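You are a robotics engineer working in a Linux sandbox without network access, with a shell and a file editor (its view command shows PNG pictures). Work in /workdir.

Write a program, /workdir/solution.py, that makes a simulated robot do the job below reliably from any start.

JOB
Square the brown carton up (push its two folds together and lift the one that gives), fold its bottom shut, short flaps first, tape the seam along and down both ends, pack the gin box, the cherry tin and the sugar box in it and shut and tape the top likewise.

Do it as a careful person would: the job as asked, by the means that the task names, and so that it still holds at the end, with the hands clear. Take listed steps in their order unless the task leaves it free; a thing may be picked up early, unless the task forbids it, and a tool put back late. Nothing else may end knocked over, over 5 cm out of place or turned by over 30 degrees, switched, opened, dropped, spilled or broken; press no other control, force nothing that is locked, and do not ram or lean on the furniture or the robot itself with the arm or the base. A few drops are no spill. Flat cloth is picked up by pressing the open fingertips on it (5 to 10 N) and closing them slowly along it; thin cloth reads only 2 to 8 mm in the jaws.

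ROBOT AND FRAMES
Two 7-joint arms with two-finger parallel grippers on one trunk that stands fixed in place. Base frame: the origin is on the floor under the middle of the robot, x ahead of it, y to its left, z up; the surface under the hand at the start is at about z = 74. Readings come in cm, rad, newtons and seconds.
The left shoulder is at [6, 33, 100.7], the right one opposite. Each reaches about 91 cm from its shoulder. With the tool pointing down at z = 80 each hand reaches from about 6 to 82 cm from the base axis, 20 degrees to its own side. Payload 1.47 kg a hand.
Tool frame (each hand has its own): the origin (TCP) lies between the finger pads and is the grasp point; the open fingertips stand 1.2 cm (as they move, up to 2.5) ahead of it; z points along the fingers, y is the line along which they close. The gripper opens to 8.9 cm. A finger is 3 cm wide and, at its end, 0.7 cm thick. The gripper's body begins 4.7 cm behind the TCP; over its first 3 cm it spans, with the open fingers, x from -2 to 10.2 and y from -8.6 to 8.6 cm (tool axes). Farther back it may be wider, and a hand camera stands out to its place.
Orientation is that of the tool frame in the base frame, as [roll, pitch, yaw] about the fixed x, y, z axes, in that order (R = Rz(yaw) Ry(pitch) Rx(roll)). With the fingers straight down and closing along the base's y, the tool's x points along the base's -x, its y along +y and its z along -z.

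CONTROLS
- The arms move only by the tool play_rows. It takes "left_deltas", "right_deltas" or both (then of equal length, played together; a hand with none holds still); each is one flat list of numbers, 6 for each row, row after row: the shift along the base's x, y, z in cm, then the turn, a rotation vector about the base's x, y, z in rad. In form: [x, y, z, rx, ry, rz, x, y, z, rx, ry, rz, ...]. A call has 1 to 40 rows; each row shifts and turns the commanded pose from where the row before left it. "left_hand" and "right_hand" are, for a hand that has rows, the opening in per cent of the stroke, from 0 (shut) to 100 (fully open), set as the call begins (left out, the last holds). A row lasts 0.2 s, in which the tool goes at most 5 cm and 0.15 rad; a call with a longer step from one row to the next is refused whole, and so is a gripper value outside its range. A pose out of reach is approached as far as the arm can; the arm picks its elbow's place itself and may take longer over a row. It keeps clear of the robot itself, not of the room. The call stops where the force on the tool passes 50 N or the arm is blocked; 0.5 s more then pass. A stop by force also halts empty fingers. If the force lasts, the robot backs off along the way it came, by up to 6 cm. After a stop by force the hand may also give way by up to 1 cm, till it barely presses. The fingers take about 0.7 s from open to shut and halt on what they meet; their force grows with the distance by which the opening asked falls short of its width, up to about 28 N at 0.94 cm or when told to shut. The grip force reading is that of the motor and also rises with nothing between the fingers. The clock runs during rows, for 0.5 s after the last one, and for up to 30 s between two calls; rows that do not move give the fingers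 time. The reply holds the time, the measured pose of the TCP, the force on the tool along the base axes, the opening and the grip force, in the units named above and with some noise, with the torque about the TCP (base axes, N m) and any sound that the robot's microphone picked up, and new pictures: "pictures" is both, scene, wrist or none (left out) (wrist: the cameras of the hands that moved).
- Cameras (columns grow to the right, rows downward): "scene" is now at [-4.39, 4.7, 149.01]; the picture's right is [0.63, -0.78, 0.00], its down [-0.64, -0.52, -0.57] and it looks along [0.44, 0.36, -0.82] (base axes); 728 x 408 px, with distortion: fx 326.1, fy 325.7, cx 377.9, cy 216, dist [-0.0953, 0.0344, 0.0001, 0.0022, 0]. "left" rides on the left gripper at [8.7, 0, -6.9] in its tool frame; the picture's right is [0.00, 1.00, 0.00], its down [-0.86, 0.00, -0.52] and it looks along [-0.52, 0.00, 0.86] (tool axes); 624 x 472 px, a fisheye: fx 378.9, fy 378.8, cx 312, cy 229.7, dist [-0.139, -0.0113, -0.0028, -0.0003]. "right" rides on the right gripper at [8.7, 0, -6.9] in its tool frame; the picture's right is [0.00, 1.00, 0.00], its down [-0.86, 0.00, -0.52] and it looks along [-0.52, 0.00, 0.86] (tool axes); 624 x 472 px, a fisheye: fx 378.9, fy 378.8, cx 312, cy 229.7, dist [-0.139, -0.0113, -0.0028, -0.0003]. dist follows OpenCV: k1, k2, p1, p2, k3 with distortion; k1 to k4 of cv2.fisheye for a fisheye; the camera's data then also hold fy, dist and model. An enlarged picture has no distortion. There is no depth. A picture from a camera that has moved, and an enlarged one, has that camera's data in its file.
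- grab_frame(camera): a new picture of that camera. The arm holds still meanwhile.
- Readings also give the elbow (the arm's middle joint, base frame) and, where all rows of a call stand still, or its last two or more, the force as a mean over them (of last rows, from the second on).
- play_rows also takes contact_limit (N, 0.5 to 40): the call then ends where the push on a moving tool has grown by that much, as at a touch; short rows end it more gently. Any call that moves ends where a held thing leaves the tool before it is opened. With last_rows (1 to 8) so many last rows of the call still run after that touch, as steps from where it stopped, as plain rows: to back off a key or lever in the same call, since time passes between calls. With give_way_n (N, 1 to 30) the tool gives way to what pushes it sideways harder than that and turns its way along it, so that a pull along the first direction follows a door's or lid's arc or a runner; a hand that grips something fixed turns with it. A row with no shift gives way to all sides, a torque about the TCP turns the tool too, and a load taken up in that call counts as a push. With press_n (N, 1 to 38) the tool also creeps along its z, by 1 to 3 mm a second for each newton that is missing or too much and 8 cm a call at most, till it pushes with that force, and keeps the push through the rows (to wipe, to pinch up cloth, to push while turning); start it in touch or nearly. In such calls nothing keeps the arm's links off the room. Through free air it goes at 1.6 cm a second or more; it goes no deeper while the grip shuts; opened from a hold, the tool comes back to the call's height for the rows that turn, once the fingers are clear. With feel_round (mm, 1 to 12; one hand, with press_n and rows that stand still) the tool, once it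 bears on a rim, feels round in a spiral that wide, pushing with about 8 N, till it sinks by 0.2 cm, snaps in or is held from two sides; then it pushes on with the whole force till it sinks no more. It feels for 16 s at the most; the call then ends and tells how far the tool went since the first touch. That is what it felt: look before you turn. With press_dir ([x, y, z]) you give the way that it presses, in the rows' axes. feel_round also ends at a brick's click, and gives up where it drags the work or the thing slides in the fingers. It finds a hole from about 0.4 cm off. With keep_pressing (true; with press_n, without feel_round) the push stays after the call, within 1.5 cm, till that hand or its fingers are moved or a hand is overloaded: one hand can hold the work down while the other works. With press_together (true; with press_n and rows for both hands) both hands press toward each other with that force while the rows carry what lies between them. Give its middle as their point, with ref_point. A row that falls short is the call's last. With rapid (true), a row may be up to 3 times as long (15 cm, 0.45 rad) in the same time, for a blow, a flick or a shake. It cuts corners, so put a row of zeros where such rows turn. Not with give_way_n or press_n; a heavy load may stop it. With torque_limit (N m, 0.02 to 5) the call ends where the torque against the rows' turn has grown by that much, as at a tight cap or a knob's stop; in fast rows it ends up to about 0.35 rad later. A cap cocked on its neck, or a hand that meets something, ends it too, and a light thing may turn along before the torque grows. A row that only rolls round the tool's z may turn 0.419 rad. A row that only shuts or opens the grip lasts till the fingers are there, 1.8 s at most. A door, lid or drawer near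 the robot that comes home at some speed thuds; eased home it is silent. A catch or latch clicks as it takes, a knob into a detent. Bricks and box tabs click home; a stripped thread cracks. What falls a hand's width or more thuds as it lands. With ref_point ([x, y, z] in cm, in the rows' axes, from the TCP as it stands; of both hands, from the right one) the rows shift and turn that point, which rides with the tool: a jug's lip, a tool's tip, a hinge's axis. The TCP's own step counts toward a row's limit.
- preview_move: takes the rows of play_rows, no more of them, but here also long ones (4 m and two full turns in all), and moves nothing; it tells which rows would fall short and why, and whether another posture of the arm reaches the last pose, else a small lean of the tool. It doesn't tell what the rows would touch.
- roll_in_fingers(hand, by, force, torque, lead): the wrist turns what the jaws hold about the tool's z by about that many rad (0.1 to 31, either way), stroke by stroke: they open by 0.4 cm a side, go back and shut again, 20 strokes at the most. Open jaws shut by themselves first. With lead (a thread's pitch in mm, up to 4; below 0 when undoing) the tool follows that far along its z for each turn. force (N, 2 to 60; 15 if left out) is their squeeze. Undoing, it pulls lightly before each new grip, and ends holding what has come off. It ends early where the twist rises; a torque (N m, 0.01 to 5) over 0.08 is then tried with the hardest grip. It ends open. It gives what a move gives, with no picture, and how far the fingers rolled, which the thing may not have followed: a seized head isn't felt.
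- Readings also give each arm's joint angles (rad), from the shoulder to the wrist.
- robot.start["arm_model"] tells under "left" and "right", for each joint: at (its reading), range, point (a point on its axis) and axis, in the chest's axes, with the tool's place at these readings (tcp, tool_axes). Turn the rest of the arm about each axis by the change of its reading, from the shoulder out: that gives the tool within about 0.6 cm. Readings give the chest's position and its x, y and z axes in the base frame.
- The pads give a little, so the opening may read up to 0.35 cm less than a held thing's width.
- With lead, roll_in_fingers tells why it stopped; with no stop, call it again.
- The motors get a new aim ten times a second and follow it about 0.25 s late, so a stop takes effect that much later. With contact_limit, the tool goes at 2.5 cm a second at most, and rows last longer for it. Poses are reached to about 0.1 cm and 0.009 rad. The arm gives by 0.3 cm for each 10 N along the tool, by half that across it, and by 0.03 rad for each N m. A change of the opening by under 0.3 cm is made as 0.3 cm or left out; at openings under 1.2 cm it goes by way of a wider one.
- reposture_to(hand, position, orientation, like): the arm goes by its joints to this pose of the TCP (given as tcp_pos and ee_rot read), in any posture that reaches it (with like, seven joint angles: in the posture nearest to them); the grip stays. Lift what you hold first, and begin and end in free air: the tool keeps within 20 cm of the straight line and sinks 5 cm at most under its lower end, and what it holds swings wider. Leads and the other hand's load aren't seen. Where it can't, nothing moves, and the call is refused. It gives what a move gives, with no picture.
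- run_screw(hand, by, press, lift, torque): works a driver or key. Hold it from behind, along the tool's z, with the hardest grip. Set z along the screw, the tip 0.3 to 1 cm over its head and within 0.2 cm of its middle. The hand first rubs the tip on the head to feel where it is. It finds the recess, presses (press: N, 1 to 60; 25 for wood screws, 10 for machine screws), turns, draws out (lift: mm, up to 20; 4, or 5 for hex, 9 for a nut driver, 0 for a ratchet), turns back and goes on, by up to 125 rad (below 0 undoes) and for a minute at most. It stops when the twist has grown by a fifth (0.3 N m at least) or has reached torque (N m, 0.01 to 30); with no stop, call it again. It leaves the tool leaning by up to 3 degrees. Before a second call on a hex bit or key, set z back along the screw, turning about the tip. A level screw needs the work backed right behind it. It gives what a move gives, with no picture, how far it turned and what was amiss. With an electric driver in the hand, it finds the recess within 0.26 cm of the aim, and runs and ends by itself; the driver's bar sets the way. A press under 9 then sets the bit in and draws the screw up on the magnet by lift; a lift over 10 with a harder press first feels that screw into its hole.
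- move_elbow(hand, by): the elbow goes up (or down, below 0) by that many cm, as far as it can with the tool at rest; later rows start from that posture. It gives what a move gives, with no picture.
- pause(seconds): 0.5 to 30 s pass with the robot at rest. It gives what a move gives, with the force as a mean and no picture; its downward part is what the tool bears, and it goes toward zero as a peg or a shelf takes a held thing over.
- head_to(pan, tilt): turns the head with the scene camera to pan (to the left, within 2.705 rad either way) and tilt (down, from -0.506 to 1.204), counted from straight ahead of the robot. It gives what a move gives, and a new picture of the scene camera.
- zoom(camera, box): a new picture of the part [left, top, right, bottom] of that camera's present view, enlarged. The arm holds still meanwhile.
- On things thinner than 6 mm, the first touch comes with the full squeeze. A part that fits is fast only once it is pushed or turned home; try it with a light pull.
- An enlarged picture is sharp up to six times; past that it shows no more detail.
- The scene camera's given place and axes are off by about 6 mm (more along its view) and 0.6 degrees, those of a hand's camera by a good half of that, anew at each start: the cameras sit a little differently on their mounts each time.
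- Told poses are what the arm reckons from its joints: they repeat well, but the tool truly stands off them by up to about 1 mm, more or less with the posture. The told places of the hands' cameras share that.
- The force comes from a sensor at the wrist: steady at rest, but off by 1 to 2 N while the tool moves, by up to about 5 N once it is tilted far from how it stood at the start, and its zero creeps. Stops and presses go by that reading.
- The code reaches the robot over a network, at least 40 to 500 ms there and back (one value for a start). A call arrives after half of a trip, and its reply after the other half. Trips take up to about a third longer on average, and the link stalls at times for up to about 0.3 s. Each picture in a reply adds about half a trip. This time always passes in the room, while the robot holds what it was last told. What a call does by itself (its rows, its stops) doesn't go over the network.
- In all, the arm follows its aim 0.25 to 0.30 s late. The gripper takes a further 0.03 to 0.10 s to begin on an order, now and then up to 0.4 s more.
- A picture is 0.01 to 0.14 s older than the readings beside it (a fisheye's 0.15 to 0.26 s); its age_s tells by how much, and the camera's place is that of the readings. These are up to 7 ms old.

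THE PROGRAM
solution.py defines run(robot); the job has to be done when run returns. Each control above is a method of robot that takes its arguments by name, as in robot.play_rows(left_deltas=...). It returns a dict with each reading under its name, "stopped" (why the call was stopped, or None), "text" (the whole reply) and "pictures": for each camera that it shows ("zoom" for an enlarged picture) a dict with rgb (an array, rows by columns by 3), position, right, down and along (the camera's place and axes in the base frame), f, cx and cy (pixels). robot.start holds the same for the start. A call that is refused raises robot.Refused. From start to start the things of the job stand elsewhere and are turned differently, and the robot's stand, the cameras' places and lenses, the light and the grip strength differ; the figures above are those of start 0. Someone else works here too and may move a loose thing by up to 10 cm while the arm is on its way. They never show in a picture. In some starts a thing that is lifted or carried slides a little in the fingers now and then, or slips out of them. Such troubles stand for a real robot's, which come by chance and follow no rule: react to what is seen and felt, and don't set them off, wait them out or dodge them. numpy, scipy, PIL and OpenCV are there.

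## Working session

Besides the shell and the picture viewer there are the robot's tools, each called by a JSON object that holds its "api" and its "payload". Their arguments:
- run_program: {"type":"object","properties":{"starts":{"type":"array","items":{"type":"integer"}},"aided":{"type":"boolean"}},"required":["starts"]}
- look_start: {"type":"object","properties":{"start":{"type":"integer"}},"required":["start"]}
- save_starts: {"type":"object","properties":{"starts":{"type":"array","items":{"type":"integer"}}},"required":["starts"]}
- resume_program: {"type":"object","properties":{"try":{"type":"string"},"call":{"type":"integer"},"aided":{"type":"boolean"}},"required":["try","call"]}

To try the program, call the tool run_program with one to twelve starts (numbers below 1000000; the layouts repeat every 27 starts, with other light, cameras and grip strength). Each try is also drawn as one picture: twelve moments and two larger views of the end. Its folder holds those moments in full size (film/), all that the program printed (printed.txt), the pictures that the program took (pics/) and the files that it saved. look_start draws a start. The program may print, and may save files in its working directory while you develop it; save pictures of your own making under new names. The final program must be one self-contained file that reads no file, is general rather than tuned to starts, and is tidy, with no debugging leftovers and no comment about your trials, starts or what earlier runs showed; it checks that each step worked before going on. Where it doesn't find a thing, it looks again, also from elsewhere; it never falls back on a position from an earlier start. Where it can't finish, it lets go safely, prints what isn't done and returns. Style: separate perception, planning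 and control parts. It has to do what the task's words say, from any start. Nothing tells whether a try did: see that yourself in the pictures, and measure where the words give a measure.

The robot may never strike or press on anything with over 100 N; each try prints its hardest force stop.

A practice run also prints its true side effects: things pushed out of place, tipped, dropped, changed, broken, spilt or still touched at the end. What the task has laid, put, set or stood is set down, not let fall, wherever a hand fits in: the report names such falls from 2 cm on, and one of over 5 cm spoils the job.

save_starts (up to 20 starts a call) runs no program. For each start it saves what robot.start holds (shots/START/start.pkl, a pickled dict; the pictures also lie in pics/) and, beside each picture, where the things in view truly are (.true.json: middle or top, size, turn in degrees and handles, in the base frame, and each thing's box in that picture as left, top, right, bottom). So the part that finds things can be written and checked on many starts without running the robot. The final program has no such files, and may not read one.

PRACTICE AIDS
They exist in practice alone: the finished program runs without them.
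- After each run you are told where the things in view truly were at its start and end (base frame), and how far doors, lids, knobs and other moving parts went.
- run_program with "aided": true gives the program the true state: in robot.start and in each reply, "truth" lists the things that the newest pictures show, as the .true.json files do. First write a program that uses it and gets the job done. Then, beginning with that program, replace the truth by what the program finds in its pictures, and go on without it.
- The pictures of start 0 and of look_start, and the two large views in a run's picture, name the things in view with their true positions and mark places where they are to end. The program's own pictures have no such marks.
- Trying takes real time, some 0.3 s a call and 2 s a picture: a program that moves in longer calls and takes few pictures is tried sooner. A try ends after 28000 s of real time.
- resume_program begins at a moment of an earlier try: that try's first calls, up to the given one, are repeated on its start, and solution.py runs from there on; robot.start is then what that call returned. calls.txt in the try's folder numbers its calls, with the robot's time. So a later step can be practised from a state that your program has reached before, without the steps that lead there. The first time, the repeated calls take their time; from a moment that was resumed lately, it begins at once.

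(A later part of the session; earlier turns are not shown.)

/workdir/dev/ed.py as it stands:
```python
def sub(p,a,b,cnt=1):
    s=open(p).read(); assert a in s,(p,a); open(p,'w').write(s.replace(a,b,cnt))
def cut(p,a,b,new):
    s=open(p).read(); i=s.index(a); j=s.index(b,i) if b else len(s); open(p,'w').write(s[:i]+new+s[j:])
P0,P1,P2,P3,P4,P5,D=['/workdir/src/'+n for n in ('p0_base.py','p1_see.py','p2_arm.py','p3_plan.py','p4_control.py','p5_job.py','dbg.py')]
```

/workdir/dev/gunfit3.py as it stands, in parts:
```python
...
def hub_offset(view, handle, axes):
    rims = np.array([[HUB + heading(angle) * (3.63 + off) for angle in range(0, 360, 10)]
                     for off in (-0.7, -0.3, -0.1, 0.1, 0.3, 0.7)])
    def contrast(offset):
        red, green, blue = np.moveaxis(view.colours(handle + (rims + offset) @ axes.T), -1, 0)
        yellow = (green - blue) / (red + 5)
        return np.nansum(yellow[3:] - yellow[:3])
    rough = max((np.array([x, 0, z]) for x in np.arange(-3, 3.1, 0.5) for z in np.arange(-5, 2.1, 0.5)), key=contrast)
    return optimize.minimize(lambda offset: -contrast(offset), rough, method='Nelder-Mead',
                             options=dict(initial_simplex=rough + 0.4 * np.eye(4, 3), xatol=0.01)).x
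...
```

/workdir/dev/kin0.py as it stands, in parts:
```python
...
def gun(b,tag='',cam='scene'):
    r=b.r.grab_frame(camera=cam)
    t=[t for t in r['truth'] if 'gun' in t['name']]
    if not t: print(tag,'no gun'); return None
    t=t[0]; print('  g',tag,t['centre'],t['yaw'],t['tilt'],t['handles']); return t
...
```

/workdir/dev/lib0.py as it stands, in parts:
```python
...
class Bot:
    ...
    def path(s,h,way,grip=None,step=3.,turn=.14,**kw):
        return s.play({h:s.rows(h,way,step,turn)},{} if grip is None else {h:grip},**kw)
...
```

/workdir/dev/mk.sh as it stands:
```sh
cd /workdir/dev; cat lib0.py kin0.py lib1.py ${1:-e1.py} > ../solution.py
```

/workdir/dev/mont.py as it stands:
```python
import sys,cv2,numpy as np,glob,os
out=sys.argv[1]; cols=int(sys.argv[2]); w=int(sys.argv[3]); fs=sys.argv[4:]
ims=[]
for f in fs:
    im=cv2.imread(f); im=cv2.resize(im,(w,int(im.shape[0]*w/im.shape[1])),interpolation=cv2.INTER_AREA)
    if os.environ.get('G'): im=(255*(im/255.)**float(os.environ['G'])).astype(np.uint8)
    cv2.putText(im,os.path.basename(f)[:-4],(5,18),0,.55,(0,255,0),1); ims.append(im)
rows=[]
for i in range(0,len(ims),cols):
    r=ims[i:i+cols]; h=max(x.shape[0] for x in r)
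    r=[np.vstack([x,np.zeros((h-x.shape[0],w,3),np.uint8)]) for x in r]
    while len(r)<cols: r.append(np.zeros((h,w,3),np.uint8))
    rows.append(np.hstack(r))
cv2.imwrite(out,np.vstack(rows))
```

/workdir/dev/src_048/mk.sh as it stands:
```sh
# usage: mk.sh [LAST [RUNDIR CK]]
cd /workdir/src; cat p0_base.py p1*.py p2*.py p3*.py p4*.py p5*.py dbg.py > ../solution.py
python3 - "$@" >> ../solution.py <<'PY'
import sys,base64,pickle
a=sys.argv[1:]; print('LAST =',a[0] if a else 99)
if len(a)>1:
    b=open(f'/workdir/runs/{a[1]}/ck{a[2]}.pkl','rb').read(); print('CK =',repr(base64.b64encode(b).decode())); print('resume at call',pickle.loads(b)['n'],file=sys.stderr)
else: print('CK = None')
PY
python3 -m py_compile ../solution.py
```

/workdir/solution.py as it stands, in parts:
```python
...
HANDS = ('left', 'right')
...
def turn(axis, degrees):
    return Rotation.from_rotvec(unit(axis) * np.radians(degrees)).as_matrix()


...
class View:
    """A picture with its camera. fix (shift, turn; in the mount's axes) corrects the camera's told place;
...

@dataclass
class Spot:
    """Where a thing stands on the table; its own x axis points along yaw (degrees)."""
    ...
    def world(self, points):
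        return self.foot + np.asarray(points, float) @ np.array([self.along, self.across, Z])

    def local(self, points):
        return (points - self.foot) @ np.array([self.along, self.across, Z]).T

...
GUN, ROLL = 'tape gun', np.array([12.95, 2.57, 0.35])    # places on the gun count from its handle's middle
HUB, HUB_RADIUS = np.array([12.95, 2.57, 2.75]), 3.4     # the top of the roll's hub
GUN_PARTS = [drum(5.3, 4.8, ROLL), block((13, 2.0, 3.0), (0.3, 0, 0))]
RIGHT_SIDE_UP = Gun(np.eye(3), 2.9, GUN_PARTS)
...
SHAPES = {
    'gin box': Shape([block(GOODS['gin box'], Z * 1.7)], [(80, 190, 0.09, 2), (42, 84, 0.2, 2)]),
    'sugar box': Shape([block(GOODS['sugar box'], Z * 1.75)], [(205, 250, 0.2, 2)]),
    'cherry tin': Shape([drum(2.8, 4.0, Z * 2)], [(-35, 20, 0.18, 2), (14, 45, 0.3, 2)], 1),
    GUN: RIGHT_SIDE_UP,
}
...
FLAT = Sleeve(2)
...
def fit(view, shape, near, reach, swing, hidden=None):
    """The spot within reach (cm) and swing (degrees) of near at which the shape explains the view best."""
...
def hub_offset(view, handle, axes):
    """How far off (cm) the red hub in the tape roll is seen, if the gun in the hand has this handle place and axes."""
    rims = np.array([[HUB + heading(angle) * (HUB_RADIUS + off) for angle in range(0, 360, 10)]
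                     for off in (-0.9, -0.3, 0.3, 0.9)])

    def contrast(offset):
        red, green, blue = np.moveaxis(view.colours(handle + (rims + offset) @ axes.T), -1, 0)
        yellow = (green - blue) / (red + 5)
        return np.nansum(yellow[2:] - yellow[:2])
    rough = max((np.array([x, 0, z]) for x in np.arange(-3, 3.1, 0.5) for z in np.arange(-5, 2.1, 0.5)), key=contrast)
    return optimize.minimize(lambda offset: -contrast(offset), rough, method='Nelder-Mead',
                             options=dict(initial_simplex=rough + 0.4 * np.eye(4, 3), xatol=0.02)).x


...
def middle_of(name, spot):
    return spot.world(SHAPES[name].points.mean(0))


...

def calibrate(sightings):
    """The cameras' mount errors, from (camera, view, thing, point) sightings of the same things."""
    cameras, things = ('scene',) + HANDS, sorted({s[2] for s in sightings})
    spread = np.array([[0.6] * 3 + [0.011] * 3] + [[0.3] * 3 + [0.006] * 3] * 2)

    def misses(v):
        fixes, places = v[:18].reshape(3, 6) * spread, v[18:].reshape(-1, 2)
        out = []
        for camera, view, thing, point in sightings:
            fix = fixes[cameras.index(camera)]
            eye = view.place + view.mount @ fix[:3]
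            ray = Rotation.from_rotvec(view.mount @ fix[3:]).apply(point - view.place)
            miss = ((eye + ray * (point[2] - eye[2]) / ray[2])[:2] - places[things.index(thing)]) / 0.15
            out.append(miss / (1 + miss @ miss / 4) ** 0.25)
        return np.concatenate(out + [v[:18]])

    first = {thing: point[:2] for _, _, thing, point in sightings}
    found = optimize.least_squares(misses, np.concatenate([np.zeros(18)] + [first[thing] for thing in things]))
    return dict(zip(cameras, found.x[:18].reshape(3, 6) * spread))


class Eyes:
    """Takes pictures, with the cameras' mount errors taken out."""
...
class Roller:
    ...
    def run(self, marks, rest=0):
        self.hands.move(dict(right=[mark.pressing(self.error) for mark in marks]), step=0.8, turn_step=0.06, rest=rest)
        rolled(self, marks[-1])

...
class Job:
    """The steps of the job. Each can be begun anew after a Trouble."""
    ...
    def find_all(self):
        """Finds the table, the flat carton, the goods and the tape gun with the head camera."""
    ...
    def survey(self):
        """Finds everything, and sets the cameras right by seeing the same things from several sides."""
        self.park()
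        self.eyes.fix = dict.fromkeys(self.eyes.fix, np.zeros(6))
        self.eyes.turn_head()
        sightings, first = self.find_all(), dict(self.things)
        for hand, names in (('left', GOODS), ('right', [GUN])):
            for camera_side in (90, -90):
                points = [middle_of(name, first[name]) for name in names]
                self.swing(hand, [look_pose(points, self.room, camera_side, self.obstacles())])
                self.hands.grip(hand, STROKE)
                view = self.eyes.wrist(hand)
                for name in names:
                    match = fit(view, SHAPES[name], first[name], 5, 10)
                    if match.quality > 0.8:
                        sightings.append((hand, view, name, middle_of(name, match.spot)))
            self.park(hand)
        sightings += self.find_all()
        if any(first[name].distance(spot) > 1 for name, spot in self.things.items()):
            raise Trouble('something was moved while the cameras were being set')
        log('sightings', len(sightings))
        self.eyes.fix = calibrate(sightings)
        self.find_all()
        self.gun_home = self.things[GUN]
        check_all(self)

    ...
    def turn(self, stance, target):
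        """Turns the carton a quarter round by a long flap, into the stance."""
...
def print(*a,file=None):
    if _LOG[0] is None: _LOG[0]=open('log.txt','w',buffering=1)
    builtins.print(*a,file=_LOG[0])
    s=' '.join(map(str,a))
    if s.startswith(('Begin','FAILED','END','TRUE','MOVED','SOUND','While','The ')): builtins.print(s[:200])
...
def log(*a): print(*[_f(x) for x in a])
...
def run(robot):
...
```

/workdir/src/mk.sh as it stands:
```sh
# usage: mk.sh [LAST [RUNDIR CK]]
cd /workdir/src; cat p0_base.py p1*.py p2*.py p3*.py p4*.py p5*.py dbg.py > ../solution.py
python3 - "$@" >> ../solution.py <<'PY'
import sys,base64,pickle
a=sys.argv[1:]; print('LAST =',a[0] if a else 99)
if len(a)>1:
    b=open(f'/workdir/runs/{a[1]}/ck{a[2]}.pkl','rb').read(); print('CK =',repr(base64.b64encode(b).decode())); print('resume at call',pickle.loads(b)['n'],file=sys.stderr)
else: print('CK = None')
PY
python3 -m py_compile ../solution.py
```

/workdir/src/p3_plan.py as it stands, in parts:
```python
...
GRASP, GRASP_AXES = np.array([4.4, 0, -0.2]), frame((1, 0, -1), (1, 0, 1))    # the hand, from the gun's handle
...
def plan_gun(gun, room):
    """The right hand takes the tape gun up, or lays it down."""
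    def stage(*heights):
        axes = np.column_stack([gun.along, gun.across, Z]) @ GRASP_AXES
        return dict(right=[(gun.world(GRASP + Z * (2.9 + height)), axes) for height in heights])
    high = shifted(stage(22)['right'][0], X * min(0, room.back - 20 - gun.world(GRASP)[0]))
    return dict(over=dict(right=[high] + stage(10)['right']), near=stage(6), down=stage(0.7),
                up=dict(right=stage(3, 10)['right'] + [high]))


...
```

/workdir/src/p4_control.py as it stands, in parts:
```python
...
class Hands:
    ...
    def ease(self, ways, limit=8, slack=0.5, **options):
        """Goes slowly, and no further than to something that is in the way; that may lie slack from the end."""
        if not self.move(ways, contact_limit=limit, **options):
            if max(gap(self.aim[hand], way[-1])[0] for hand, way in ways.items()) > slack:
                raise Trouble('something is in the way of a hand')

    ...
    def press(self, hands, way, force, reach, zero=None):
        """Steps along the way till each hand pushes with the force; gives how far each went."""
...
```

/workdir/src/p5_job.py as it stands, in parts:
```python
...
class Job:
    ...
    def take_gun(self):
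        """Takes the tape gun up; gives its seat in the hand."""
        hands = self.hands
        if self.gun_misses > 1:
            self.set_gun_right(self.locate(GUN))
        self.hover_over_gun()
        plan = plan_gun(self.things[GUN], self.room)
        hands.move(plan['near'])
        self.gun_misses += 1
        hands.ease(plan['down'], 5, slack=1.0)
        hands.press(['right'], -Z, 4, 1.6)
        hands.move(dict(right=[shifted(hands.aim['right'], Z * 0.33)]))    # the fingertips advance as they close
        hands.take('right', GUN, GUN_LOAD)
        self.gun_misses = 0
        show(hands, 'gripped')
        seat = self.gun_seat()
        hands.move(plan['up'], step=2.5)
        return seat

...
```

```bash
cd /workdir; python3 - <<'EOF'
exec(open('/workdir/dev/ed.py').read())
sub(P1,"HUB, HUB_RADIUS = np.array([12.95, 2.57, 2.75]), 3.4     # the top of the roll's hub","HUB, HUB_RADIUS = np.array([12.7, 2.57, 2.75]), 3.63     # the top of the roll's hub")
sub(P1,'''if the gun in the hand has this handle place and axes."""''','''if the gun has this handle place and these axes."""''')
sub(P1,"for off in (-0.9, -0.3, 0.3, 0.9)])","for off in (-0.7, -0.3, -0.1, 0.1, 0.3, 0.7)])")
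sub(P1,"np.nansum(yellow[2:] - yellow[:2])","np.nansum(yellow[3:] - yellow[:3])")
sub(P1,'''@dataclass
class Room:''','''def depth_error(view, gun):
    """How much nearer to the lying tape gun the camera is than it is told to be, by the size of the hub."""
    axes = turn(Z, gun.yaw)
    return -(axes @ hub_offset(view, gun.world(Z * RIGHT_SIDE_UP.height), axes)) @ view.axes[:, 2]


@dataclass
class Room:''')
sub(P1,'''def calibrate(sightings):
    """The cameras' mount errors, from (camera, view, thing, point) sightings of the same things."""''','''def calibrate(sightings, depth_errors):
    """The cameras' mount errors, from (camera, view, thing, point) sightings of the same things,
    and from measures of the right camera's error along its view."""''')
sub(P1,"[[0.3] * 3 + [0.006] * 3] * 2)","[[0.3, 0.3, 0.45] + [0.006] * 3] * 2)")
sub(P1,"return np.concatenate(out + [v[:18]])","return np.concatenate(out + [(fixes[2, 2] - np.array(depth_errors)) / 0.15, v[:18]])")
sub(P5,"sightings, first = self.find_all(), dict(self.things)","sightings, first, depth_errors = self.find_all(), dict(self.things), []")
sub(P5,'''                        sightings.append((hand, view, name, middle_of(name, match.spot)))
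''','''                        sightings.append((hand, view, name, middle_of(name, match.spot)))
                        depth_errors += [depth_error(view, match.spot)] if name == GUN else []
''')
sub(P5,"calibrate(sightings)","calibrate(sightings, depth_errors)")
EOF
sh src/mk.sh; cat > dev/recal.py <<'EOF'
import sys,glob,os,json,pickle
sys.path.insert(0,'/workdir'); os.chdir('/tmp')
import solution as S
from solution import *
from builtins import print
from PIL import Image
def load(f):
    d=json.load(open(f[:-4]+'.json')); d['rgb']=np.array(Image.open(f).convert('RGB')); return d
class R:
    def __init__(s,run):
        s.f=[f for f in sorted(glob.glob(run+'/pics/*.png'),key=lambda f:int(os.path.basename(f).split('_')[0])) if '/000_' not in f]; s.i=0; s.last={}
    def nxt(s,cam):
        while not s.f[s.i].endswith(cam+'.png'): s.i+=1
        s.i+=1; return dict(pictures={cam:load(s.f[s.i-1])})
    def head_to(s,**k): return s.nxt('scene')
    def grab_frame(s,camera): return s.nxt(camera)
    def zoom(s,**k): return s.nxt('zoom')
class H:
    def grip(s,*a): pass
def one(run):
    j=Job.__new__(Job); r=R(run); j.hands=H(); j.eyes=Eyes(r); j.things={}; j.spot=None; j.shape=FLAT; j.park=j.swing=lambda *a:None
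    S.check_all=lambda j:None
    try: j.survey()
    except Exception as e: return run[-7:]+' '+str(e)
    f=[f for f in r.f if f.endswith('right.png') and int(os.path.basename(f)[:-10])>60][0]
    v=View(load(f),j.eyes.fix['right'],j.eyes.edges); e=j.things[GUN]; m=fit(v,SHAPES[GUN],e,3,12)
    ck=pickle.load(open(run+'/ck0.pkl','rb')); old=Spot(*ck['things'][GUN]); mo=fit(View(load(f),ck['fix']['right'],j.eyes.edges),SHAPES[GUN],old,3,12)
    ax=turn(Z,m.spot.yaw); sl=[l for l in open(run+'/log.txt') if 'slip h' in l][:1]
    return ' '.join(map(str,(run[-7:],'z',np.array([j.eyes.fix[h][2] for h in HANDS]),'fit-head',e.local(m.spot.foot)[:2],'q%.2f'%m.quality,'hub',hub_offset(v,m.spot.world(Z*2.9),ax),'new-old',mo.spot.local(m.spot.foot)[:2],'head new-old',old.local(e.foot)[:2],sl and sl[0][8:28])))
from multiprocessing import Pool
with Pool(4) as p:
    for o in p.map(one,sorted(sum((glob.glob('/workdir/runs/'+a) for a in sys.argv[1:]),[]))): print(o)
EOF
time python3 dev/recal.py '069_*' '070_*'
```

```text
start39 z [-0.55  0.4 ] fit-head [-0.07 -0.1 ] q0.93 hub [ 0.08  0.01 -0.23] new-old [ 0.1 -0. ] head new-old [-0.04 -0.02]  [ 0.15  0.08 -0.09]
start40 z [ 0.09 -0.32] fit-head [-0.11 -0.16] q0.90 hub [ 0.1   0.04 -0.38] new-old [-0.08  0.  ] head new-old [ 0.02 -0.01]  [ 0.04 -0.02 -0.06]
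start41 z [-0.05 -0.02] fit-head [ 0.15 -0.17] q0.87 hub [ 0.05  0.04 -0.19] new-old [-0.  0.] head new-old [0.01 0.01]  [ 0.05  0.04 -0.18]
start42 z [0.02 0.43] fit-head [-0.15  0.12] q0.95 hub [0.   0.01 0.16] new-old [-0.03 -0.01] head new-old [-0.23  0.03]  [ 0.08  0.11 -0.16]
start43 z [0.13 0.33] fit-head [-0.22 -0.21] q0.95 hub [0.02 0.02 0.05] new-old [0.03 0.  ] head new-old [-0.16  0.  ]  [ 0.08  0.01 -0.1 ]
start44 z [-0.46 -0.08] fit-head [ 0.04 -0.16] q0.93 hub [-0.02  0.02  0.08] new-old [-0.02 -0.02] head new-old [ 0.03 -0.02]  [ 0.03 -0.02 -0.1 ]
start45 z [-0.03 -0.57] fit-head [-0.25 -0.25] q0.90 hub [ 0.06  0.02 -0.13] new-old [-0.19 -0.02] head new-old [0.   0.06]  [-0.16 -0.01 -0.41]
start46 z [-0.36  0.  ] fit-head [ 0.   -0.33] q0.94 hub [ 0.07  0.02 -0.1 ] new-old [ 0.01 -0.01] head new-old [-0. -0.]  [ 0.14  0.08 -0.16]
start47 z [-0.05  0.09] fit-head [ 0.07 -0.06] q0.93 hub [ 0.08  0.02 -0.17] new-old [ 0.05 -0.  ] head new-old [-0.07 -0.  ]  [ 0.03  0.03 -0.06]
start48 z [0.18 0.13] fit-head [-0.28 -0.  ] q0.91 hub [ 0.02  0.03 -0.16] new-old [0.04 0.  ] head new-old [0.02 0.01]  [ 0.17  0.   -0.04]
start49 z [0.21 0.27] fit-head [-0.   -0.21] q0.91 hub [ 0.04  0.06 -0.16] new-old [ 0.09 -0.01] head new-old [-0.18  0.08]  [ 0.15 -0.06 -0.16]
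start50 z [0.1  0.16] fit-head [0.05 0.1 ] q0.93 hub [ 0.09  0.01 -0.23] new-old [0.07 0.01] head new-old [-0.07 -0.01]  [ 0.18 -0.02 -0.15]
start51 z [ 0.42 -0.01] fit-head [-0.06 -0.12] q0.93 hub [ 0.07  0.03 -0.21] new-old [ 0.05 -0.01] head new-old [-0.02  0.03]  [ 0.16  0.08 -0.1 ]
start52 z [ 0.04 -0.09] fit-head [-0.07  0.02] q0.93 hub [ 0.08  0.03 -0.21] new-old [0.01 0.01] head new-old [-0.03 -0.  ]  [ 0.12  0.09 -0.12]
start53 z [-0.49 -0.17] fit-head [-0.08 -0.08] q0.92 hub [ 0.03  0.01 -0.02] new-old [-0.06  0.01] head new-old [-0.03 -0.01]  [-0.09 -0.01 -0.19]
start54 z [0.29 0.31] fit-head [-0.33 -0.21] q0.94 hub [ 0.08  0.   -0.03] new-old [-0.  0.] head new-old [ 0.02 -0.01]  [ 0.01  0.02 -0.09]
start55 z [ 0.46 -0.24] fit-head [ 0.1  -0.16] q0.90 hub [ 0.08  0.05 -0.18] new-old [-0.12 -0.01] head new-old [-0.02  0.01]  [ 0.05  0.01 -0.1 ]
start56 z [ 0.03 -0.87] fit-head [0.23 0.05] q0.87 hub [ 0.04  0.05 -0.35] new-old [-0.27 -0.02] head new-old [ 0.18 -0.01] []
start57 z [-0.08  0.5 ] fit-head [-0.15 -0.01] q0.96 hub [-0.    0.02  0.16] new-old [-0.04  0.01] head new-old [-0.25  0.02]  [ 0.08  0.14 -0.02]
start58 z [-0.11 -0.02] fit-head [-0.05  0.26] q0.91 hub [ 0.02  0.04 -0.12] new-old [-0.01 -0.  ] head new-old [ 0.04 -0.02]  [ 0.06  0.05 -0.15]
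start59 z [0.3  0.06] fit-head [-0.05  0.04] q0.94 hub [ 0.1   0.02 -0.22] new-old [ 0.03 -0.  ] head new-old [-0.01  0.02]  [-0.04 -0.02 -0.12]
start60 z [0.02 0.3 ] fit-head [-0.08  0.11] q0.91 hub [ 0.05  0.04 -0.12] new-old [0.04 0.  ] head new-old [-0.08  0.03]  [ 0.15  0.01 -0.06]
start61 z [ 0.04 -0.29] fit-head [-0.16  0.2 ] q0.91 hub [0.01 0.01 0.01] new-old [-0.11  0.01] head new-old [ 0.12 -0.01]  [-0.04  0.02 -0.02]
start62 z [ 0.18 -0.34] fit-head [-0.08  0.12] q0.88 hub [ 0.07  0.01 -0.09] new-old [-0.13  0.  ] head new-old [0.18 0.01]  [-0.15 -0.03 -0.59]
real	1m11.588s
user	2m18.067s
sys	0m1.444s
```

```bash
cd /workdir; python3 - <<'EOF'
exec(open('/workdir/dev/ed.py').read())
sub(P1,"(fixes[2, 2] - np.array(depth_errors)) / 0.15","(fixes[2, 2] - np.array(depth_errors)) / 0.08")
sub(P3,'''    """The right hand takes the tape gun up, or lays it down."""
    def stage(*heights):
        axes = np.column_stack([gun.along, gun.across, Z]) @ GRASP_AXES
        return dict(right=[(gun.world(GRASP + Z * (2.9 + height)), axes) for height in heights])
''','''    """The right hand takes the tape gun up, coming down well behind its roll; or lays it down."""
    def stage(*heights, behind=0.0):
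        axes = np.column_stack([gun.along, gun.across, Z]) @ GRASP_AXES
        return dict(right=[(gun.world(GRASP + (-behind, 0, 2.9 + height)), axes) for height in heights])
''')
sub(P3,'''    return dict(over=dict(right=[high] + stage(10)['right']), near=stage(6), down=stage(0.7),
                up=dict(right=stage(3, 10)['right'] + [high]))''','''    return dict(over=dict(right=[high] + stage(10)['right']), near=stage(6, behind=0.9),
                behind=stage(1.2, behind=0.9), down=stage(0.7), up=dict(right=stage(3, 10)['right'] + [high]))''')
sub(P5,'''        hands.ease(plan['down'], 5, slack=1.0)
        hands.press(['right'], -Z, 4, 1.6)''','''        hands.ease(dict(right=plan['behind']['right'] + plan['down']['right']), 5, slack=1.2)
        hands.press(['right'], -Z, 4, 1.6)''')
EOF
grep -n "TROUBLE\|^Beginning\|^  gun\|^tug\|^find\|^sight\|^move gun\|TRUE\|^==\|SOUND\|^lifted\|missed\|^STOP" runs/070_start52/log.txt | sed -n '/== 6/,$p' | cut -c1-210 | head -90
```

```text
44:== 6 tape call 90 t 189.4
46:sight tape gun (64.0 -25.0 -4.4) (63.9 -25.0 -4.3) 0.93 0.05
90:== 7 return_gun call 174 t 334.4
91:SOUND 178 heard: thud
92:STOP stopped in row 5 (right hand): the held thing left the tool; the commanded pose is now the measured one
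94:Beginning a step anew: a move did not get to its end: stopped in row 5 (right hand): the held thing left the tool; the commanded pose is now the measured one.
103:TROUBLE t 344.5 | l [23.0, 31.99, 115.97] F[-0.2, -0.2, 0.0] w0.0 | r [68.27, -25.72, 90.2] F[-0.2, 0.6, 0.3] w0.0
104:  # TROUBLE bB=90 bW=92 fB=90 lB=90 lW=88 rB=90 rW=88 | ([58.5, -10.1, 87.1], -16.0, 90)
105:sight tape gun (64.0 -25.0 -4.4) (61.2 -25.8 -16.4) 0.0 1.0
106:find tape gun (64.5 -29.0 8.7) 0.7 True False
109:move gun (64.5 -29.0 8.7) (58.0 -30.0 30.0) (-1, 45, 0)
110:STOP stopped in row 3 (right hand): the force on the tool changed by as much as was asked; the commanded pose now lies on the row's line, as far along as the tool got
112:Beginning a step anew: something is in the way of a hand.
121:TROUBLE t 368.5 | l [23.0, 31.99, 115.99] F[0.2, -0.3, -0.1] w1.99 | r [65.87, -28.91, 79.67] F[-0.3, 0.0, -0.1] w5.48
122:  # TROUBLE bB=90 bW=92 fB=90 lB=90 lW=88 rW=88 | ([58.5, -10.1, 87.1], -16.0, 90)
123:sight tape gun (64.5 -29.0 8.7) (61.6 -29.9 -3.3) 0.0 1.0
124:find tape gun (65.1 -29.0 9.2) 0.69 True False
127:move gun (65.1 -29.0 9.2) (58.0 -30.0 30.0) (-1, 45, 0)
128:STOP stopped in row 3 (right hand): the force on the tool changed by as much as was asked; the commanded pose now lies on the row's line, as far along as the tool got
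130:Beginning a step anew: something is in the way of a hand.
139:TROUBLE t 391.9 | l [22.99, 31.99, 115.98] F[-0.1, -0.3, 0.1] w1.99 | r [66.31, -28.74, 79.72] F[-0.2, 0.3, 0.2] w5.48
140:  # TROUBLE bB=90 bW=92 fB=90 lB=90 lW=88 rW=88 | ([58.5, -10.1, 87.1], -16.0, 90)
141:sight tape gun (65.1 -29.0 9.2) (62.2 -29.8 -2.8) 0.0 1.0
142:find tape gun (65.6 -28.9 9.0) 0.69 True False
144:tug (65.6 -28.9 9.0) (66.5 -29.2 0.0) (0, 180)
145:STOP stopped in row 3 (right hand): the force on the tool changed by as much as was asked; the commanded pose now lies on the row's line, as far along as the tool got
147:TRUE MOVE 210 red tape gun [ 74.6 -30.   78.6] [ 74.8 -27.9  78.6] -2.0 90
148:tug t 420.0 | l [22.97, 32.0, 115.98] F[-0.2, -0.2, -0.1] w1.99 | r [65.04, -29.48, 82.23] F[0.4, -0.7, 17.2] w0.0
149:  gun ([74.8, -27.9, 78.6], -2.0, 90, [[65.7, -27.6, 75.8]])
150:TRUE MOVE 212 red tape gun [ 74.8 -27.9  78.6] [ 74.9 -26.   78.6] -4.0 90
151:STOP stopped in row 2 (right hand): the force on the tool changed by as much as was asked; the commanded pose now lies on the row's line, as far along as the tool got
153:tugged t 422.8 | l [23.0, 31.99, 115.98] F[0.1, 0.1, 0.1] w1.99 | r [65.03, -27.32, 82.24] F[-0.8, 0.8, 1.6] w0.0
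154:  gun ([74.9, -26.0, 78.6], -4.0, 90, [[65.8, -25.3, 75.8]])
155:  gun ([74.9, -26.0, 78.6], -4.0, 90, [[65.8, -25.3, 75.8]])
156:find tape gun (66.4 -25.0 10.6) 0.65 True False
159:move gun (66.4 -25.0 10.6) (58.0 -30.0 30.0) (-1, 45, 0)
160:STOP stopped in row 2 (right hand): the force on the tool changed by as much as was asked; the commanded pose now lies on the row's line, as far along as the tool got
162:Beginning a step anew: something is in the way of a hand.
171:TROUBLE t 441.6 | l [22.99, 31.99, 115.98] F[-0.3, -0.3, -0.1] w1.99 | r [65.18, -25.31, 82.41] F[-0.6, 0.0, 1.4] w5.48
172:  # TROUBLE bB=90 fB=90 lB=90 lW=88 rW=88 | ([58.5, -10.1, 87.1], -16.0, 90)
173:sight tape gun (66.4 -25.0 10.6) (63.4 -25.7 -1.4) 0.0 1.0
174:find tape gun (66.4 -25.0 10.2) 0.64 True False
176:tug (66.4 -25.0 10.2) (67.0 -24.8 0.0) (0, 180)
177:tug t 474.2 | l [22.99, 31.99, 115.98] F[0.5, -0.4, -0.2] w1.99 | r [65.38, -25.04, 77.62] F[-1.4, -0.9, 3.6] w4.81
178:  gun ([75.0, -25.0, 78.6], -4.0, 90, [[66.0, -24.4, 75.8]])
179:TRUE MOVE 235 red tape gun [ 75.  -25.   78.6] [ 73.  -20.4  78.6] 0.0 89
180:TRUE MOVE 236 red tape gun [ 73.  -20.4  78.6] [ 73.3 -19.6  81.1] 2.0 128
181:tugged t 479.0 | l [23.02, 31.98, 115.98] F[-0.3, -0.1, 0.0] w1.99 | r [63.46, -21.06, 79.26] F[1.8, -0.2, -5.5] w6.24
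182:  gun ([73.3, -19.6, 81.0], 2.0, 128, [[64.1, -18.8, 78.5]])
183:TRUE MOVE 238 red tape gun [ 73.3 -19.6  81. ] [ 73.6 -15.3  78.6] 4.0 90
184:  gun ([73.6, -15.3, 78.6], 4.0, 90, [[64.5, -15.9, 75.8]])
185:find tape gun (65.1 -15.0 16.0) 0.67 True False
188:move gun (65.1 -15.0 16.0) (58.0 -24.0 0.0) (-1, 0, 0)
189:TRUE MOVE 244 red tape gun [ 73.6 -15.3  78.6] [ 73.7 -18.3  78.6] 0.0 90
190:SOUND short time_s: 494.5
214:Beginning a step anew: a move has ended short.
223:TROUBLE t 494.5 | l [22.87, 31.99, 116.0] F[0.0, -0.2, 0.0] w1.99 | r [68.47, -13.59, 90.45] F[-8.3, 0.6, 38.2] w6.32
224:  # TROUBLE bB=90 bW=92 fB=90 fT=14 lB=90 lW=88 rW=88 | ([59.7, -11.8, 86.9], -15.0, 89)
225:SOUND short time_s: 499.8
248:sight tape gun (65.1 -15.0 16.0) (62.2 -15.7 4.0) 0.0 1.0
249:find tape gun (65.3 -17.6 12.9) 0.64 True False
252:move gun (65.3 -17.6 12.9) (58.0 -24.0 0.0) (-1, 0, 0)
253:SOUND short time_s: 509.8
277:Beginning a step anew: a move has ended short.
286:TROUBLE t 509.8 | l [22.88, 32.01, 115.99] F[0.3, 0.0, -0.8] w1.99 | r [68.7, -16.07, 90.49] F[-8.6, 2.1, 40.0] w6.4
287:  # TROUBLE bB=90 bW=92 fB=90 fT=18 lB=90 lW=88 rW=88 | ([58.5, -12.4, 87.3], -18.0, 88)
288:SOUND short time_s: 515.0
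311:sight tape gun (65.3 -17.6 12.9) (62.4 -18.4 0.9) 0.0 1.0
312:find tape gun (65.2 -17.8 12.6) 0.63 True False
315:move gun (65.2 -17.8 12.6) (58.0 -24.0 0.0) (-1, 0, 0)
316:SOUND short time_s: 525.0
353:SOUND short time_s: 530.2
```

```bash
cd /workdir; ls runs/070_start52/pics | grep png | tail -n 46 | tr '\n' ' '; sed -n '105,111p;143,147p;186,190p;210,214p' runs/070_start52/log.txt | cut -c1-200; head -4 runs/070_start52/log.txt | cut -c1-100
```

```text
086_zoom.png 093_zoom.png 102_zoom.png 105_zoom.png 109_scene.png 116_zoom.png 119_right.png 132_right.png 139_right.png 142_zoom.png 154_scene.png 156_right.png 180_scene.png 181_right.png 198_right.png 204_zoom.png 205_zoom.png 211_scene.png 217_right.png 218_zoom.png 223_scene.png 227_right.png 228_zoom.png 233_scene.png 237_right.png 238_zoom.png 241_right.png 246_scene.png 248_scene.png 251_scene.png 253_zoom.png 257_scene.png 261_right.png 262_zoom.png 265_right.png 270_scene.png 273_scene.png 276_scene.png 278_zoom.png 281_scene.png 285_right.png 286_zoom.png 289_scene.png 293_right.png 294_zoom.png 297_scene.png sight tape gun (64.0 -25.0 -4.4) (61.2 -25.8 -16.4) 0.0 1.0
find tape gun (64.5 -29.0 8.7) 0.7 True False
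choose [4.61]
choose [8.18]
move gun (64.5 -29.0 8.7) (58.0 -30.0 30.0) (-1, 45, 0)
STOP stopped in row 3 (right hand): the force on the tool changed by as much as was asked; the commanded pose now lies on the row's line, as far along as the tool got
at t 368.5 | l [23.0, 31.99, 115.99] F[0.2, -0.3, -0.1] w1.99 | r [65.87, -28.91, 79.67] F[-0.3, 0.0, -0.1] w5.48
choose [6.02]
tug (65.6 -28.9 9.0) (66.5 -29.2 0.0) (0, 180)
STOP stopped in row 3 (right hand): the force on the tool changed by as much as was asked; the commanded pose now lies on the row's line, as far along as the tool got
at t 417.6 | l [23.0, 31.99, 115.98] F[0.1, -0.4, 0.0] w1.99 | r [64.62, -29.33, 81.01] F[-0.9, 0.7, 1.2] w8.88
TRUE MOVE 210 red tape gun [ 74.6 -30.   78.6] [ 74.8 -27.9  78.6] -2.0 90
choose [6.89]
choose [7.79]
move gun (65.1 -15.0 16.0) (58.0 -24.0 0.0) (-1, 0, 0)
TRUE MOVE 244 red tape gun [ 73.6 -15.3  78.6] [ 73.7 -18.3  78.6] 0.0 90
SOUND short time_s: 494.5
chest position: [-0.11, 0.01, 100.71]
chest axes: [[1.0, 0.0, 0.0011], [0.0, 1.0, -0.0001], [-0.0011, 0.0001, 1.0]]
head pan, tilt: [0.199, 0.902] {'right_hand': 61.79775280898876}
at t 494.5 | l [22.87, 31.99, 116.0] F[0.0, -0.2, 0.0] w1.99 | r [68.47, -13.59, 90.45] F[-8.3, 0.6, 38.2] w6.32
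Beginning a step anew: a move has ended short.
== 0 survey call 0 t 0.0
sightings 16
room 48.5 51.25 (94.9 14.8 -8.0) fix [-0.16  0.15 -0.95  0.   -0.01 -0.01] [ 0.06 -0.11  0.03  0.   
  gin box (84.3 43.5 22.3) err 0.23 -0.21 -0.7
```

```bash
cd /workdir; P=runs/070_start52/pics; python3 dev/mont.py pics/a.png 3 520 $P/218_zoom.png $P/241_right.png $P/246_scene.png $P/265_right.png $P/270_scene.png $P/281_scene.png
```

```text
(no output)
```

View /workdir/pics/a.png

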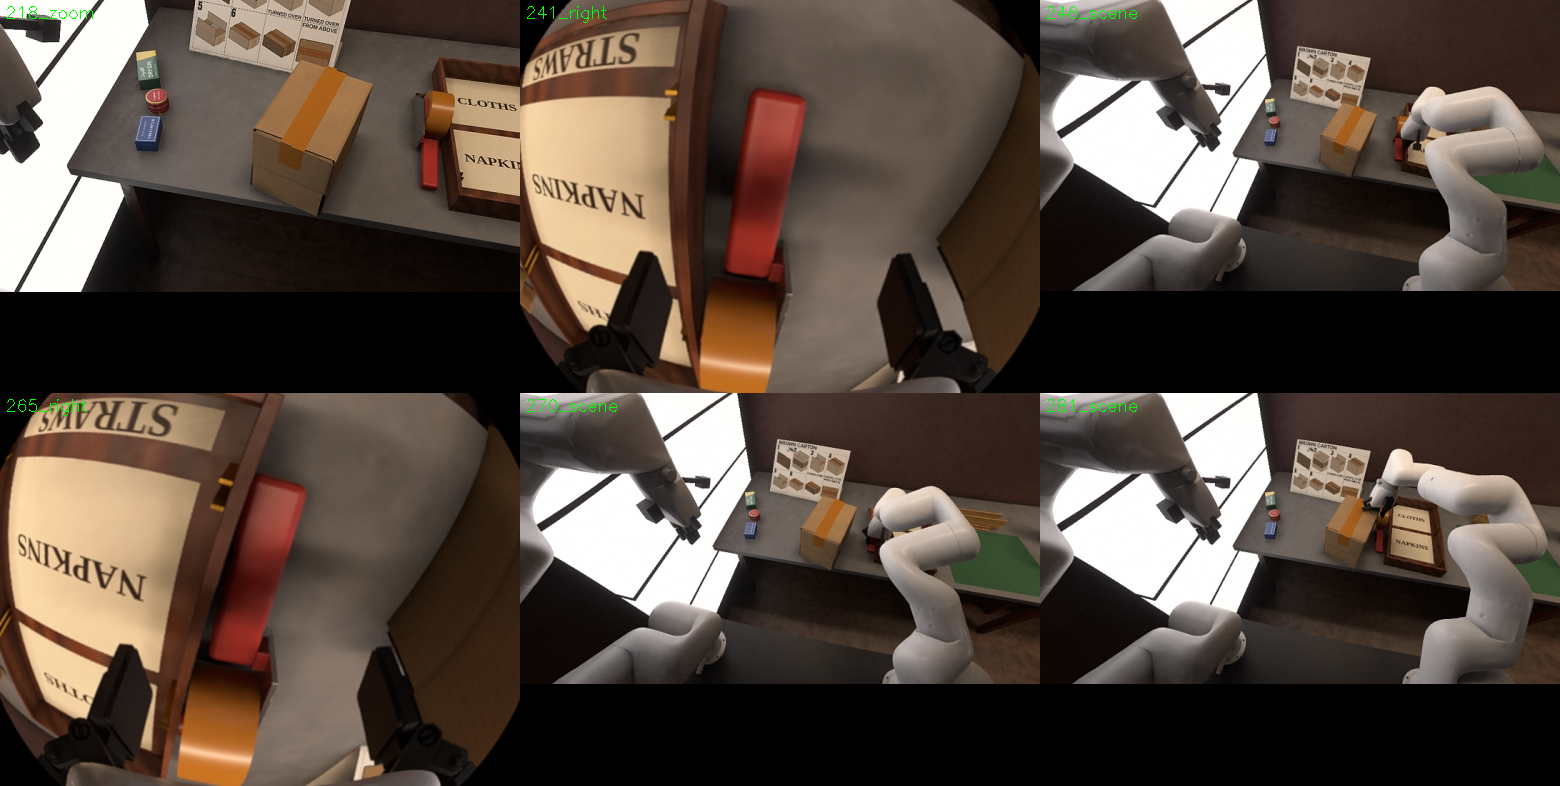

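```bash
cd /workdir; cat dev/slips2.py | head -30; python3 dev/slips2.py 2>&1 | tail -n 40 | cut -c1-220
```

```text
import glob,re,sys
n=0
for f in sorted(glob.glob('runs/0[4-9]*_start*/log.txt')):
    L=open(f).read().split('\n'); step=''
    n+=sum(l.startswith('picked') for l in L)
    for i,l in enumerate(L):
        if l.startswith('=='): step=' '.join(l.split()[1:4])
        if 'pack' in step and (l.startswith('STOP') and 'the held thing left' in l or l.startswith('Beginning') and 'slipped' in l):
            at=re.search(r'\| l (\[.*?\])',' '.join(L[i+1:i+12])); fn=[re.search(r'in (\w+)$',x).group(1) for x in L[i+2:i+7] if x.startswith('  File')]
            res=[x[:60] for x in L[i+2:i+30] if x.startswith('find ')][:1] or [x[:70] for x in L[i+2:i+30] if x.startswith('sight')][:1]
            print(f.split('/')[1],step,at and at.group(1),*fn[:1],*res,*[x for x in L[i+2:i+40] if 'in hand' in x][:1])
print(n,'picks')
052_start19 12 pack sugar [49.63, 25.88, 92.02] pick sight sugar box (50.2 28.1 -110.3) (50.3 28.1 -110.0) 0.86   in hand [ 0.04  0.07 -0.02] yaw 0.18 tilt 0
055_start11 11 pack cherry [55.36, 36.01, 96.63] pick sight cherry tin (55.1 38.0 -69.6) (55.3 37.5 -68.2) 0.87   in hand [0.06 0.02 0.  ] yaw -29.98 tilt 0
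057_start11 12 pack sugar [44.59, 39.37, 88.52] pick sight sugar box (43.2 39.7 -0.5) (43.5 39.8 1.0) 0.98 0.0   in hand [ 0.04  0.   -0.01] yaw -0.09 tilt 0
057_start9 12 pack sugar [51.33, 27.94, 95.01] pick sight sugar box (51.4 30.6 -90.5) (51.4 30.2 -87.3) 0.88 0.0   in hand [-0.03 -0.   -0.09] yaw -0.68 tilt 0
067_start32 12 pack sugar [59.07, 31.46, 93.59] pick sight sugar box (58.5 33.9 -66.3) (58.5 33.9 -66.2) 0.89 0.0   in hand [-0.06 -0.03 -0.03] yaw 0.29 tilt 0
067_start33 11 pack cherry [59.44, 39.55, 90.06] pick sight cherry tin (59.2 40.7 -70.1) (59.4 40.9 -67.8) 0.81 0.0   in hand [-0.06 -0.07  0.14] yaw 21.73 tilt 0
067_start37 11 pack cherry [53.41, 36.14, 100.93] pick sight cherry tin (53.3 38.6 -70.2) (56.8 38.3 -68.2) 0.99 0.0   in hand [-0.19  0.   -0.02] yaw 62.13 tilt 0
069_start44 10 pack gin [70.11, 40.37, 88.75] pick sight gin box (72.8 39.4 -76.6) (72.7 39.2 -77.2) 0.89 0.0   in hand [ 0.01  0.01 -0.07] yaw 0.29 tilt 0
070_start51 12 pack sugar [44.12, 36.14, 100.51] pick sight sugar box (42.9 37.4 24.9) (42.6 36.3 25.0) 1.0 0.0   in hand [0.11 0.01 0.01] yaw 0.08 tilt 0
070_start61 10 pack gin [73.88, 31.23, 87.86] pick sight gin box (74.3 30.4 -138.5) (74.8 30.7 -137.7) 0.93 0.0   in hand [ 0.06 -0.05 -0.16] yaw 0.8 tilt 0
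206 picks
```

```bash
cd /workdir; cat dev/exp_tug.py; python3 dev/tails.py 'runs/070_*' | tail -n 14
```

```text
def EXP(job):
    job.park(); room,home=job.room,job.gun_home; layout=partial(gun_layout,home,room); hands=job.hands
    print('== flip'); job.move_gun(RIGHT_SIDE_UP,ON_EDGE,[layout(30)],[(1,45,0)]); job.park()
    [m]=job.look([(ON_EDGE,job.things[GUN])],4,15); log('on edge',job.things[GUN],m.spot,m.quality); job.things[GUN]=m.spot
    k=0 if room.front<30 else 1 if room.front<37 else 2 if room.front<43 else 3; log('variant',k)
    roll,dy,yaw=[(135,-5,0),(225,-7,0),(180,-10,10),(100,0,0)][k]
    odd=Gun(turn(X,roll),4.0,GUN_PARTS)
    job.move_gun(ON_EDGE,odd,[Spot(home.x+2,home.y+dy,yaw)],[(-1,45,0)]); job.park(); snap(job); job.things[GUN]=job.gun_home
    job.gun_misses=2*(k==2)
    print('== rescue'); job.achieve(job.return_gun); snap(job)
070_start51 tail 5.9 q0.97 ['5.1', '4.6', '4.5'] 
070_start53 tail 5.7 q0.95 ['4.3', '5.', '4.8', '4.3'] 
070_start54 tail 5.9 q0.97 ['3.6', '4.3', '5.', '4.5', '4.4'] 
070_start55 tail 6.5 q0.97 ['3.9', '4.9', '5.', '4.4'] 
070_start57 tail 6.4 q0.97 ['3.5', '4.3', '5.1', '4.4', '4.5'] 
070_start58 tail 6.3 q0.96 ['4.1', '5.2', '4.6', '4.3'] 
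070_start59 tail 6.0 q0.96 ['4.7', '4.5', '4.4'] 
070_start60 tail 5.8 q0.95 ['3.7', '4.6', '5.1', '4.9', '4.8'] 
070_start61 tail 6.3 q0.96 ['6.5', '5.', '4.5'] 
070_start62 tail 5.9 q0.96 ['3.7', '4.5', '4.2', '4.3'] 
```

View /workdir/pics/a.png

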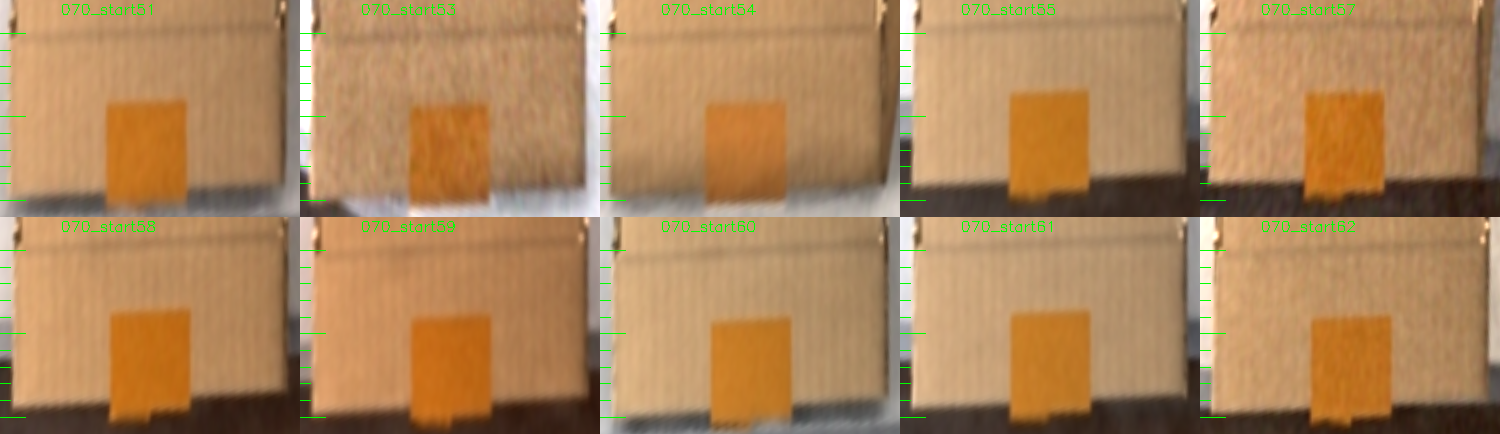

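```bash
cd /workdir; python3 dev/tails2.py 6 'runs/070_*' | tail -n 12; python3 dev/tails2.py 18 'runs/070_*' | tail -n 12; python3 dev/mont.py pics/a.png 1 1500 pics/t6.png pics/t18.png; python3 dev/slips.py 2>&1 | tail -n 40 | cut -c1-200
```

```text
052_start19 6 tape in row 5  [57.43, -19.9, 103.16] carry_gun move(dict(right=way[:1]), ste sight tape gun (55.8 -22.7 -10.8) (57.4 -21.2 4.7) 0.91
055_start11 18 tap in row 8  [56.15, -17.86, 102.03] carry_gun move(dict(right=way[:1]), ste sight tape gun (58.9 -23.9 -5.0) (51.1 -18.5 -14.8) 0.6
055_start11 18 tap in row 2  [30.52, 5.13, 93.98] run move(dict(right=[mark.pressin find tape gun (41.5 3.9 -17.7) 0.04
057_start0 18 tap in row 8  [47.63, -10.18, 101.97] carry_gun move(dict(right=way[:1]), ste find tape gun (48.5 4.8 2.4) 0.0
057_start4 7 retu in row 15 [56.5, -20.38, 101.8] carry_gun move(dict(right=way[:1]), ste find tape gun (51.4 7.3 -9.5) 0.5
058_start24 6 tape in row 8  [53.49, -22.34, 92.13] take_gun plan['up'], step=2.5) find tape gun (46.6 -24.5 -6.7) 0.92
058_start24 6 tape in row 10 [51.07, -25.05, 97.49] take_gun plan['up'], step=2.5) find tape gun (42.3 -23.8 -12.6) 0.93
058_start24 18 tap in row 16 [54.07, -22.16, 98.62] put_gun_back
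058_start26 18 tap in row 6  [51.98, -23.04, 88.04] put_gun_back plan['over'], step=2.5) sight tape gun (47.5 -22.9 -2.2) (46.1 -23.7 -18.8) 0.77 0.07
066_start18 19 ret in row 9  [42.25, -10.9, 110.62] find tape gun (34.8 -17.8 -0.6) 0.93 False False
066_start18 19 ret in row 5  [41.44, -7.9, 86.31] take_gun plan['up'], step=2.5) find tape gun (37.2 -7.8 -1.0) 0.92 False False
066_start4 6 tape in row 11 [52.81, -14.98, 107.47] carry_gun move(dict(right=way[:1]), ste find tape gun (49.4 -11.1 -5.8) 0.93 False False
067_start28 6 tape in row 5  [54.88, -21.33, 102.67] carry_gun move(dict(right=way[:1]), ste find tape gun (50.6 -27.7 -2.9) 0.74 True False
067_start30 6 tape in row 11 [59.96, -19.91, 98.72] take_gun plan['up'], step=2.5) find tape gun (56.2 -19.3 10.2) 0.94 False False
067_start30 6 tape in row 1  [59.96, -19.91, 98.73] grip hand: [self.aim[hand]]}, grip find tape gun (56.2 -19.3 10.2) 0.94 False False
067_start33 19 ret in row 5  [48.29, -9.2, 107.11] put_gun_back plan_tape(self.shape, self.sp find tape gun (53.1 6.5 -5.7) 0.47 False False
069_start44 18 tap in row 8  [55.01, -22.33, 92.24] take_gun plan['up'], step=2.5) find tape gun (50.1 -26.3 9.3) 0.7 True False
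070_start52 7 retu in row 5  [68.27, -25.72, 90.2] put_gun_back plan['over'], step=2.5) find tape gun (64.5 -29.0 8.7) 0.7 True False
159 tapings
```

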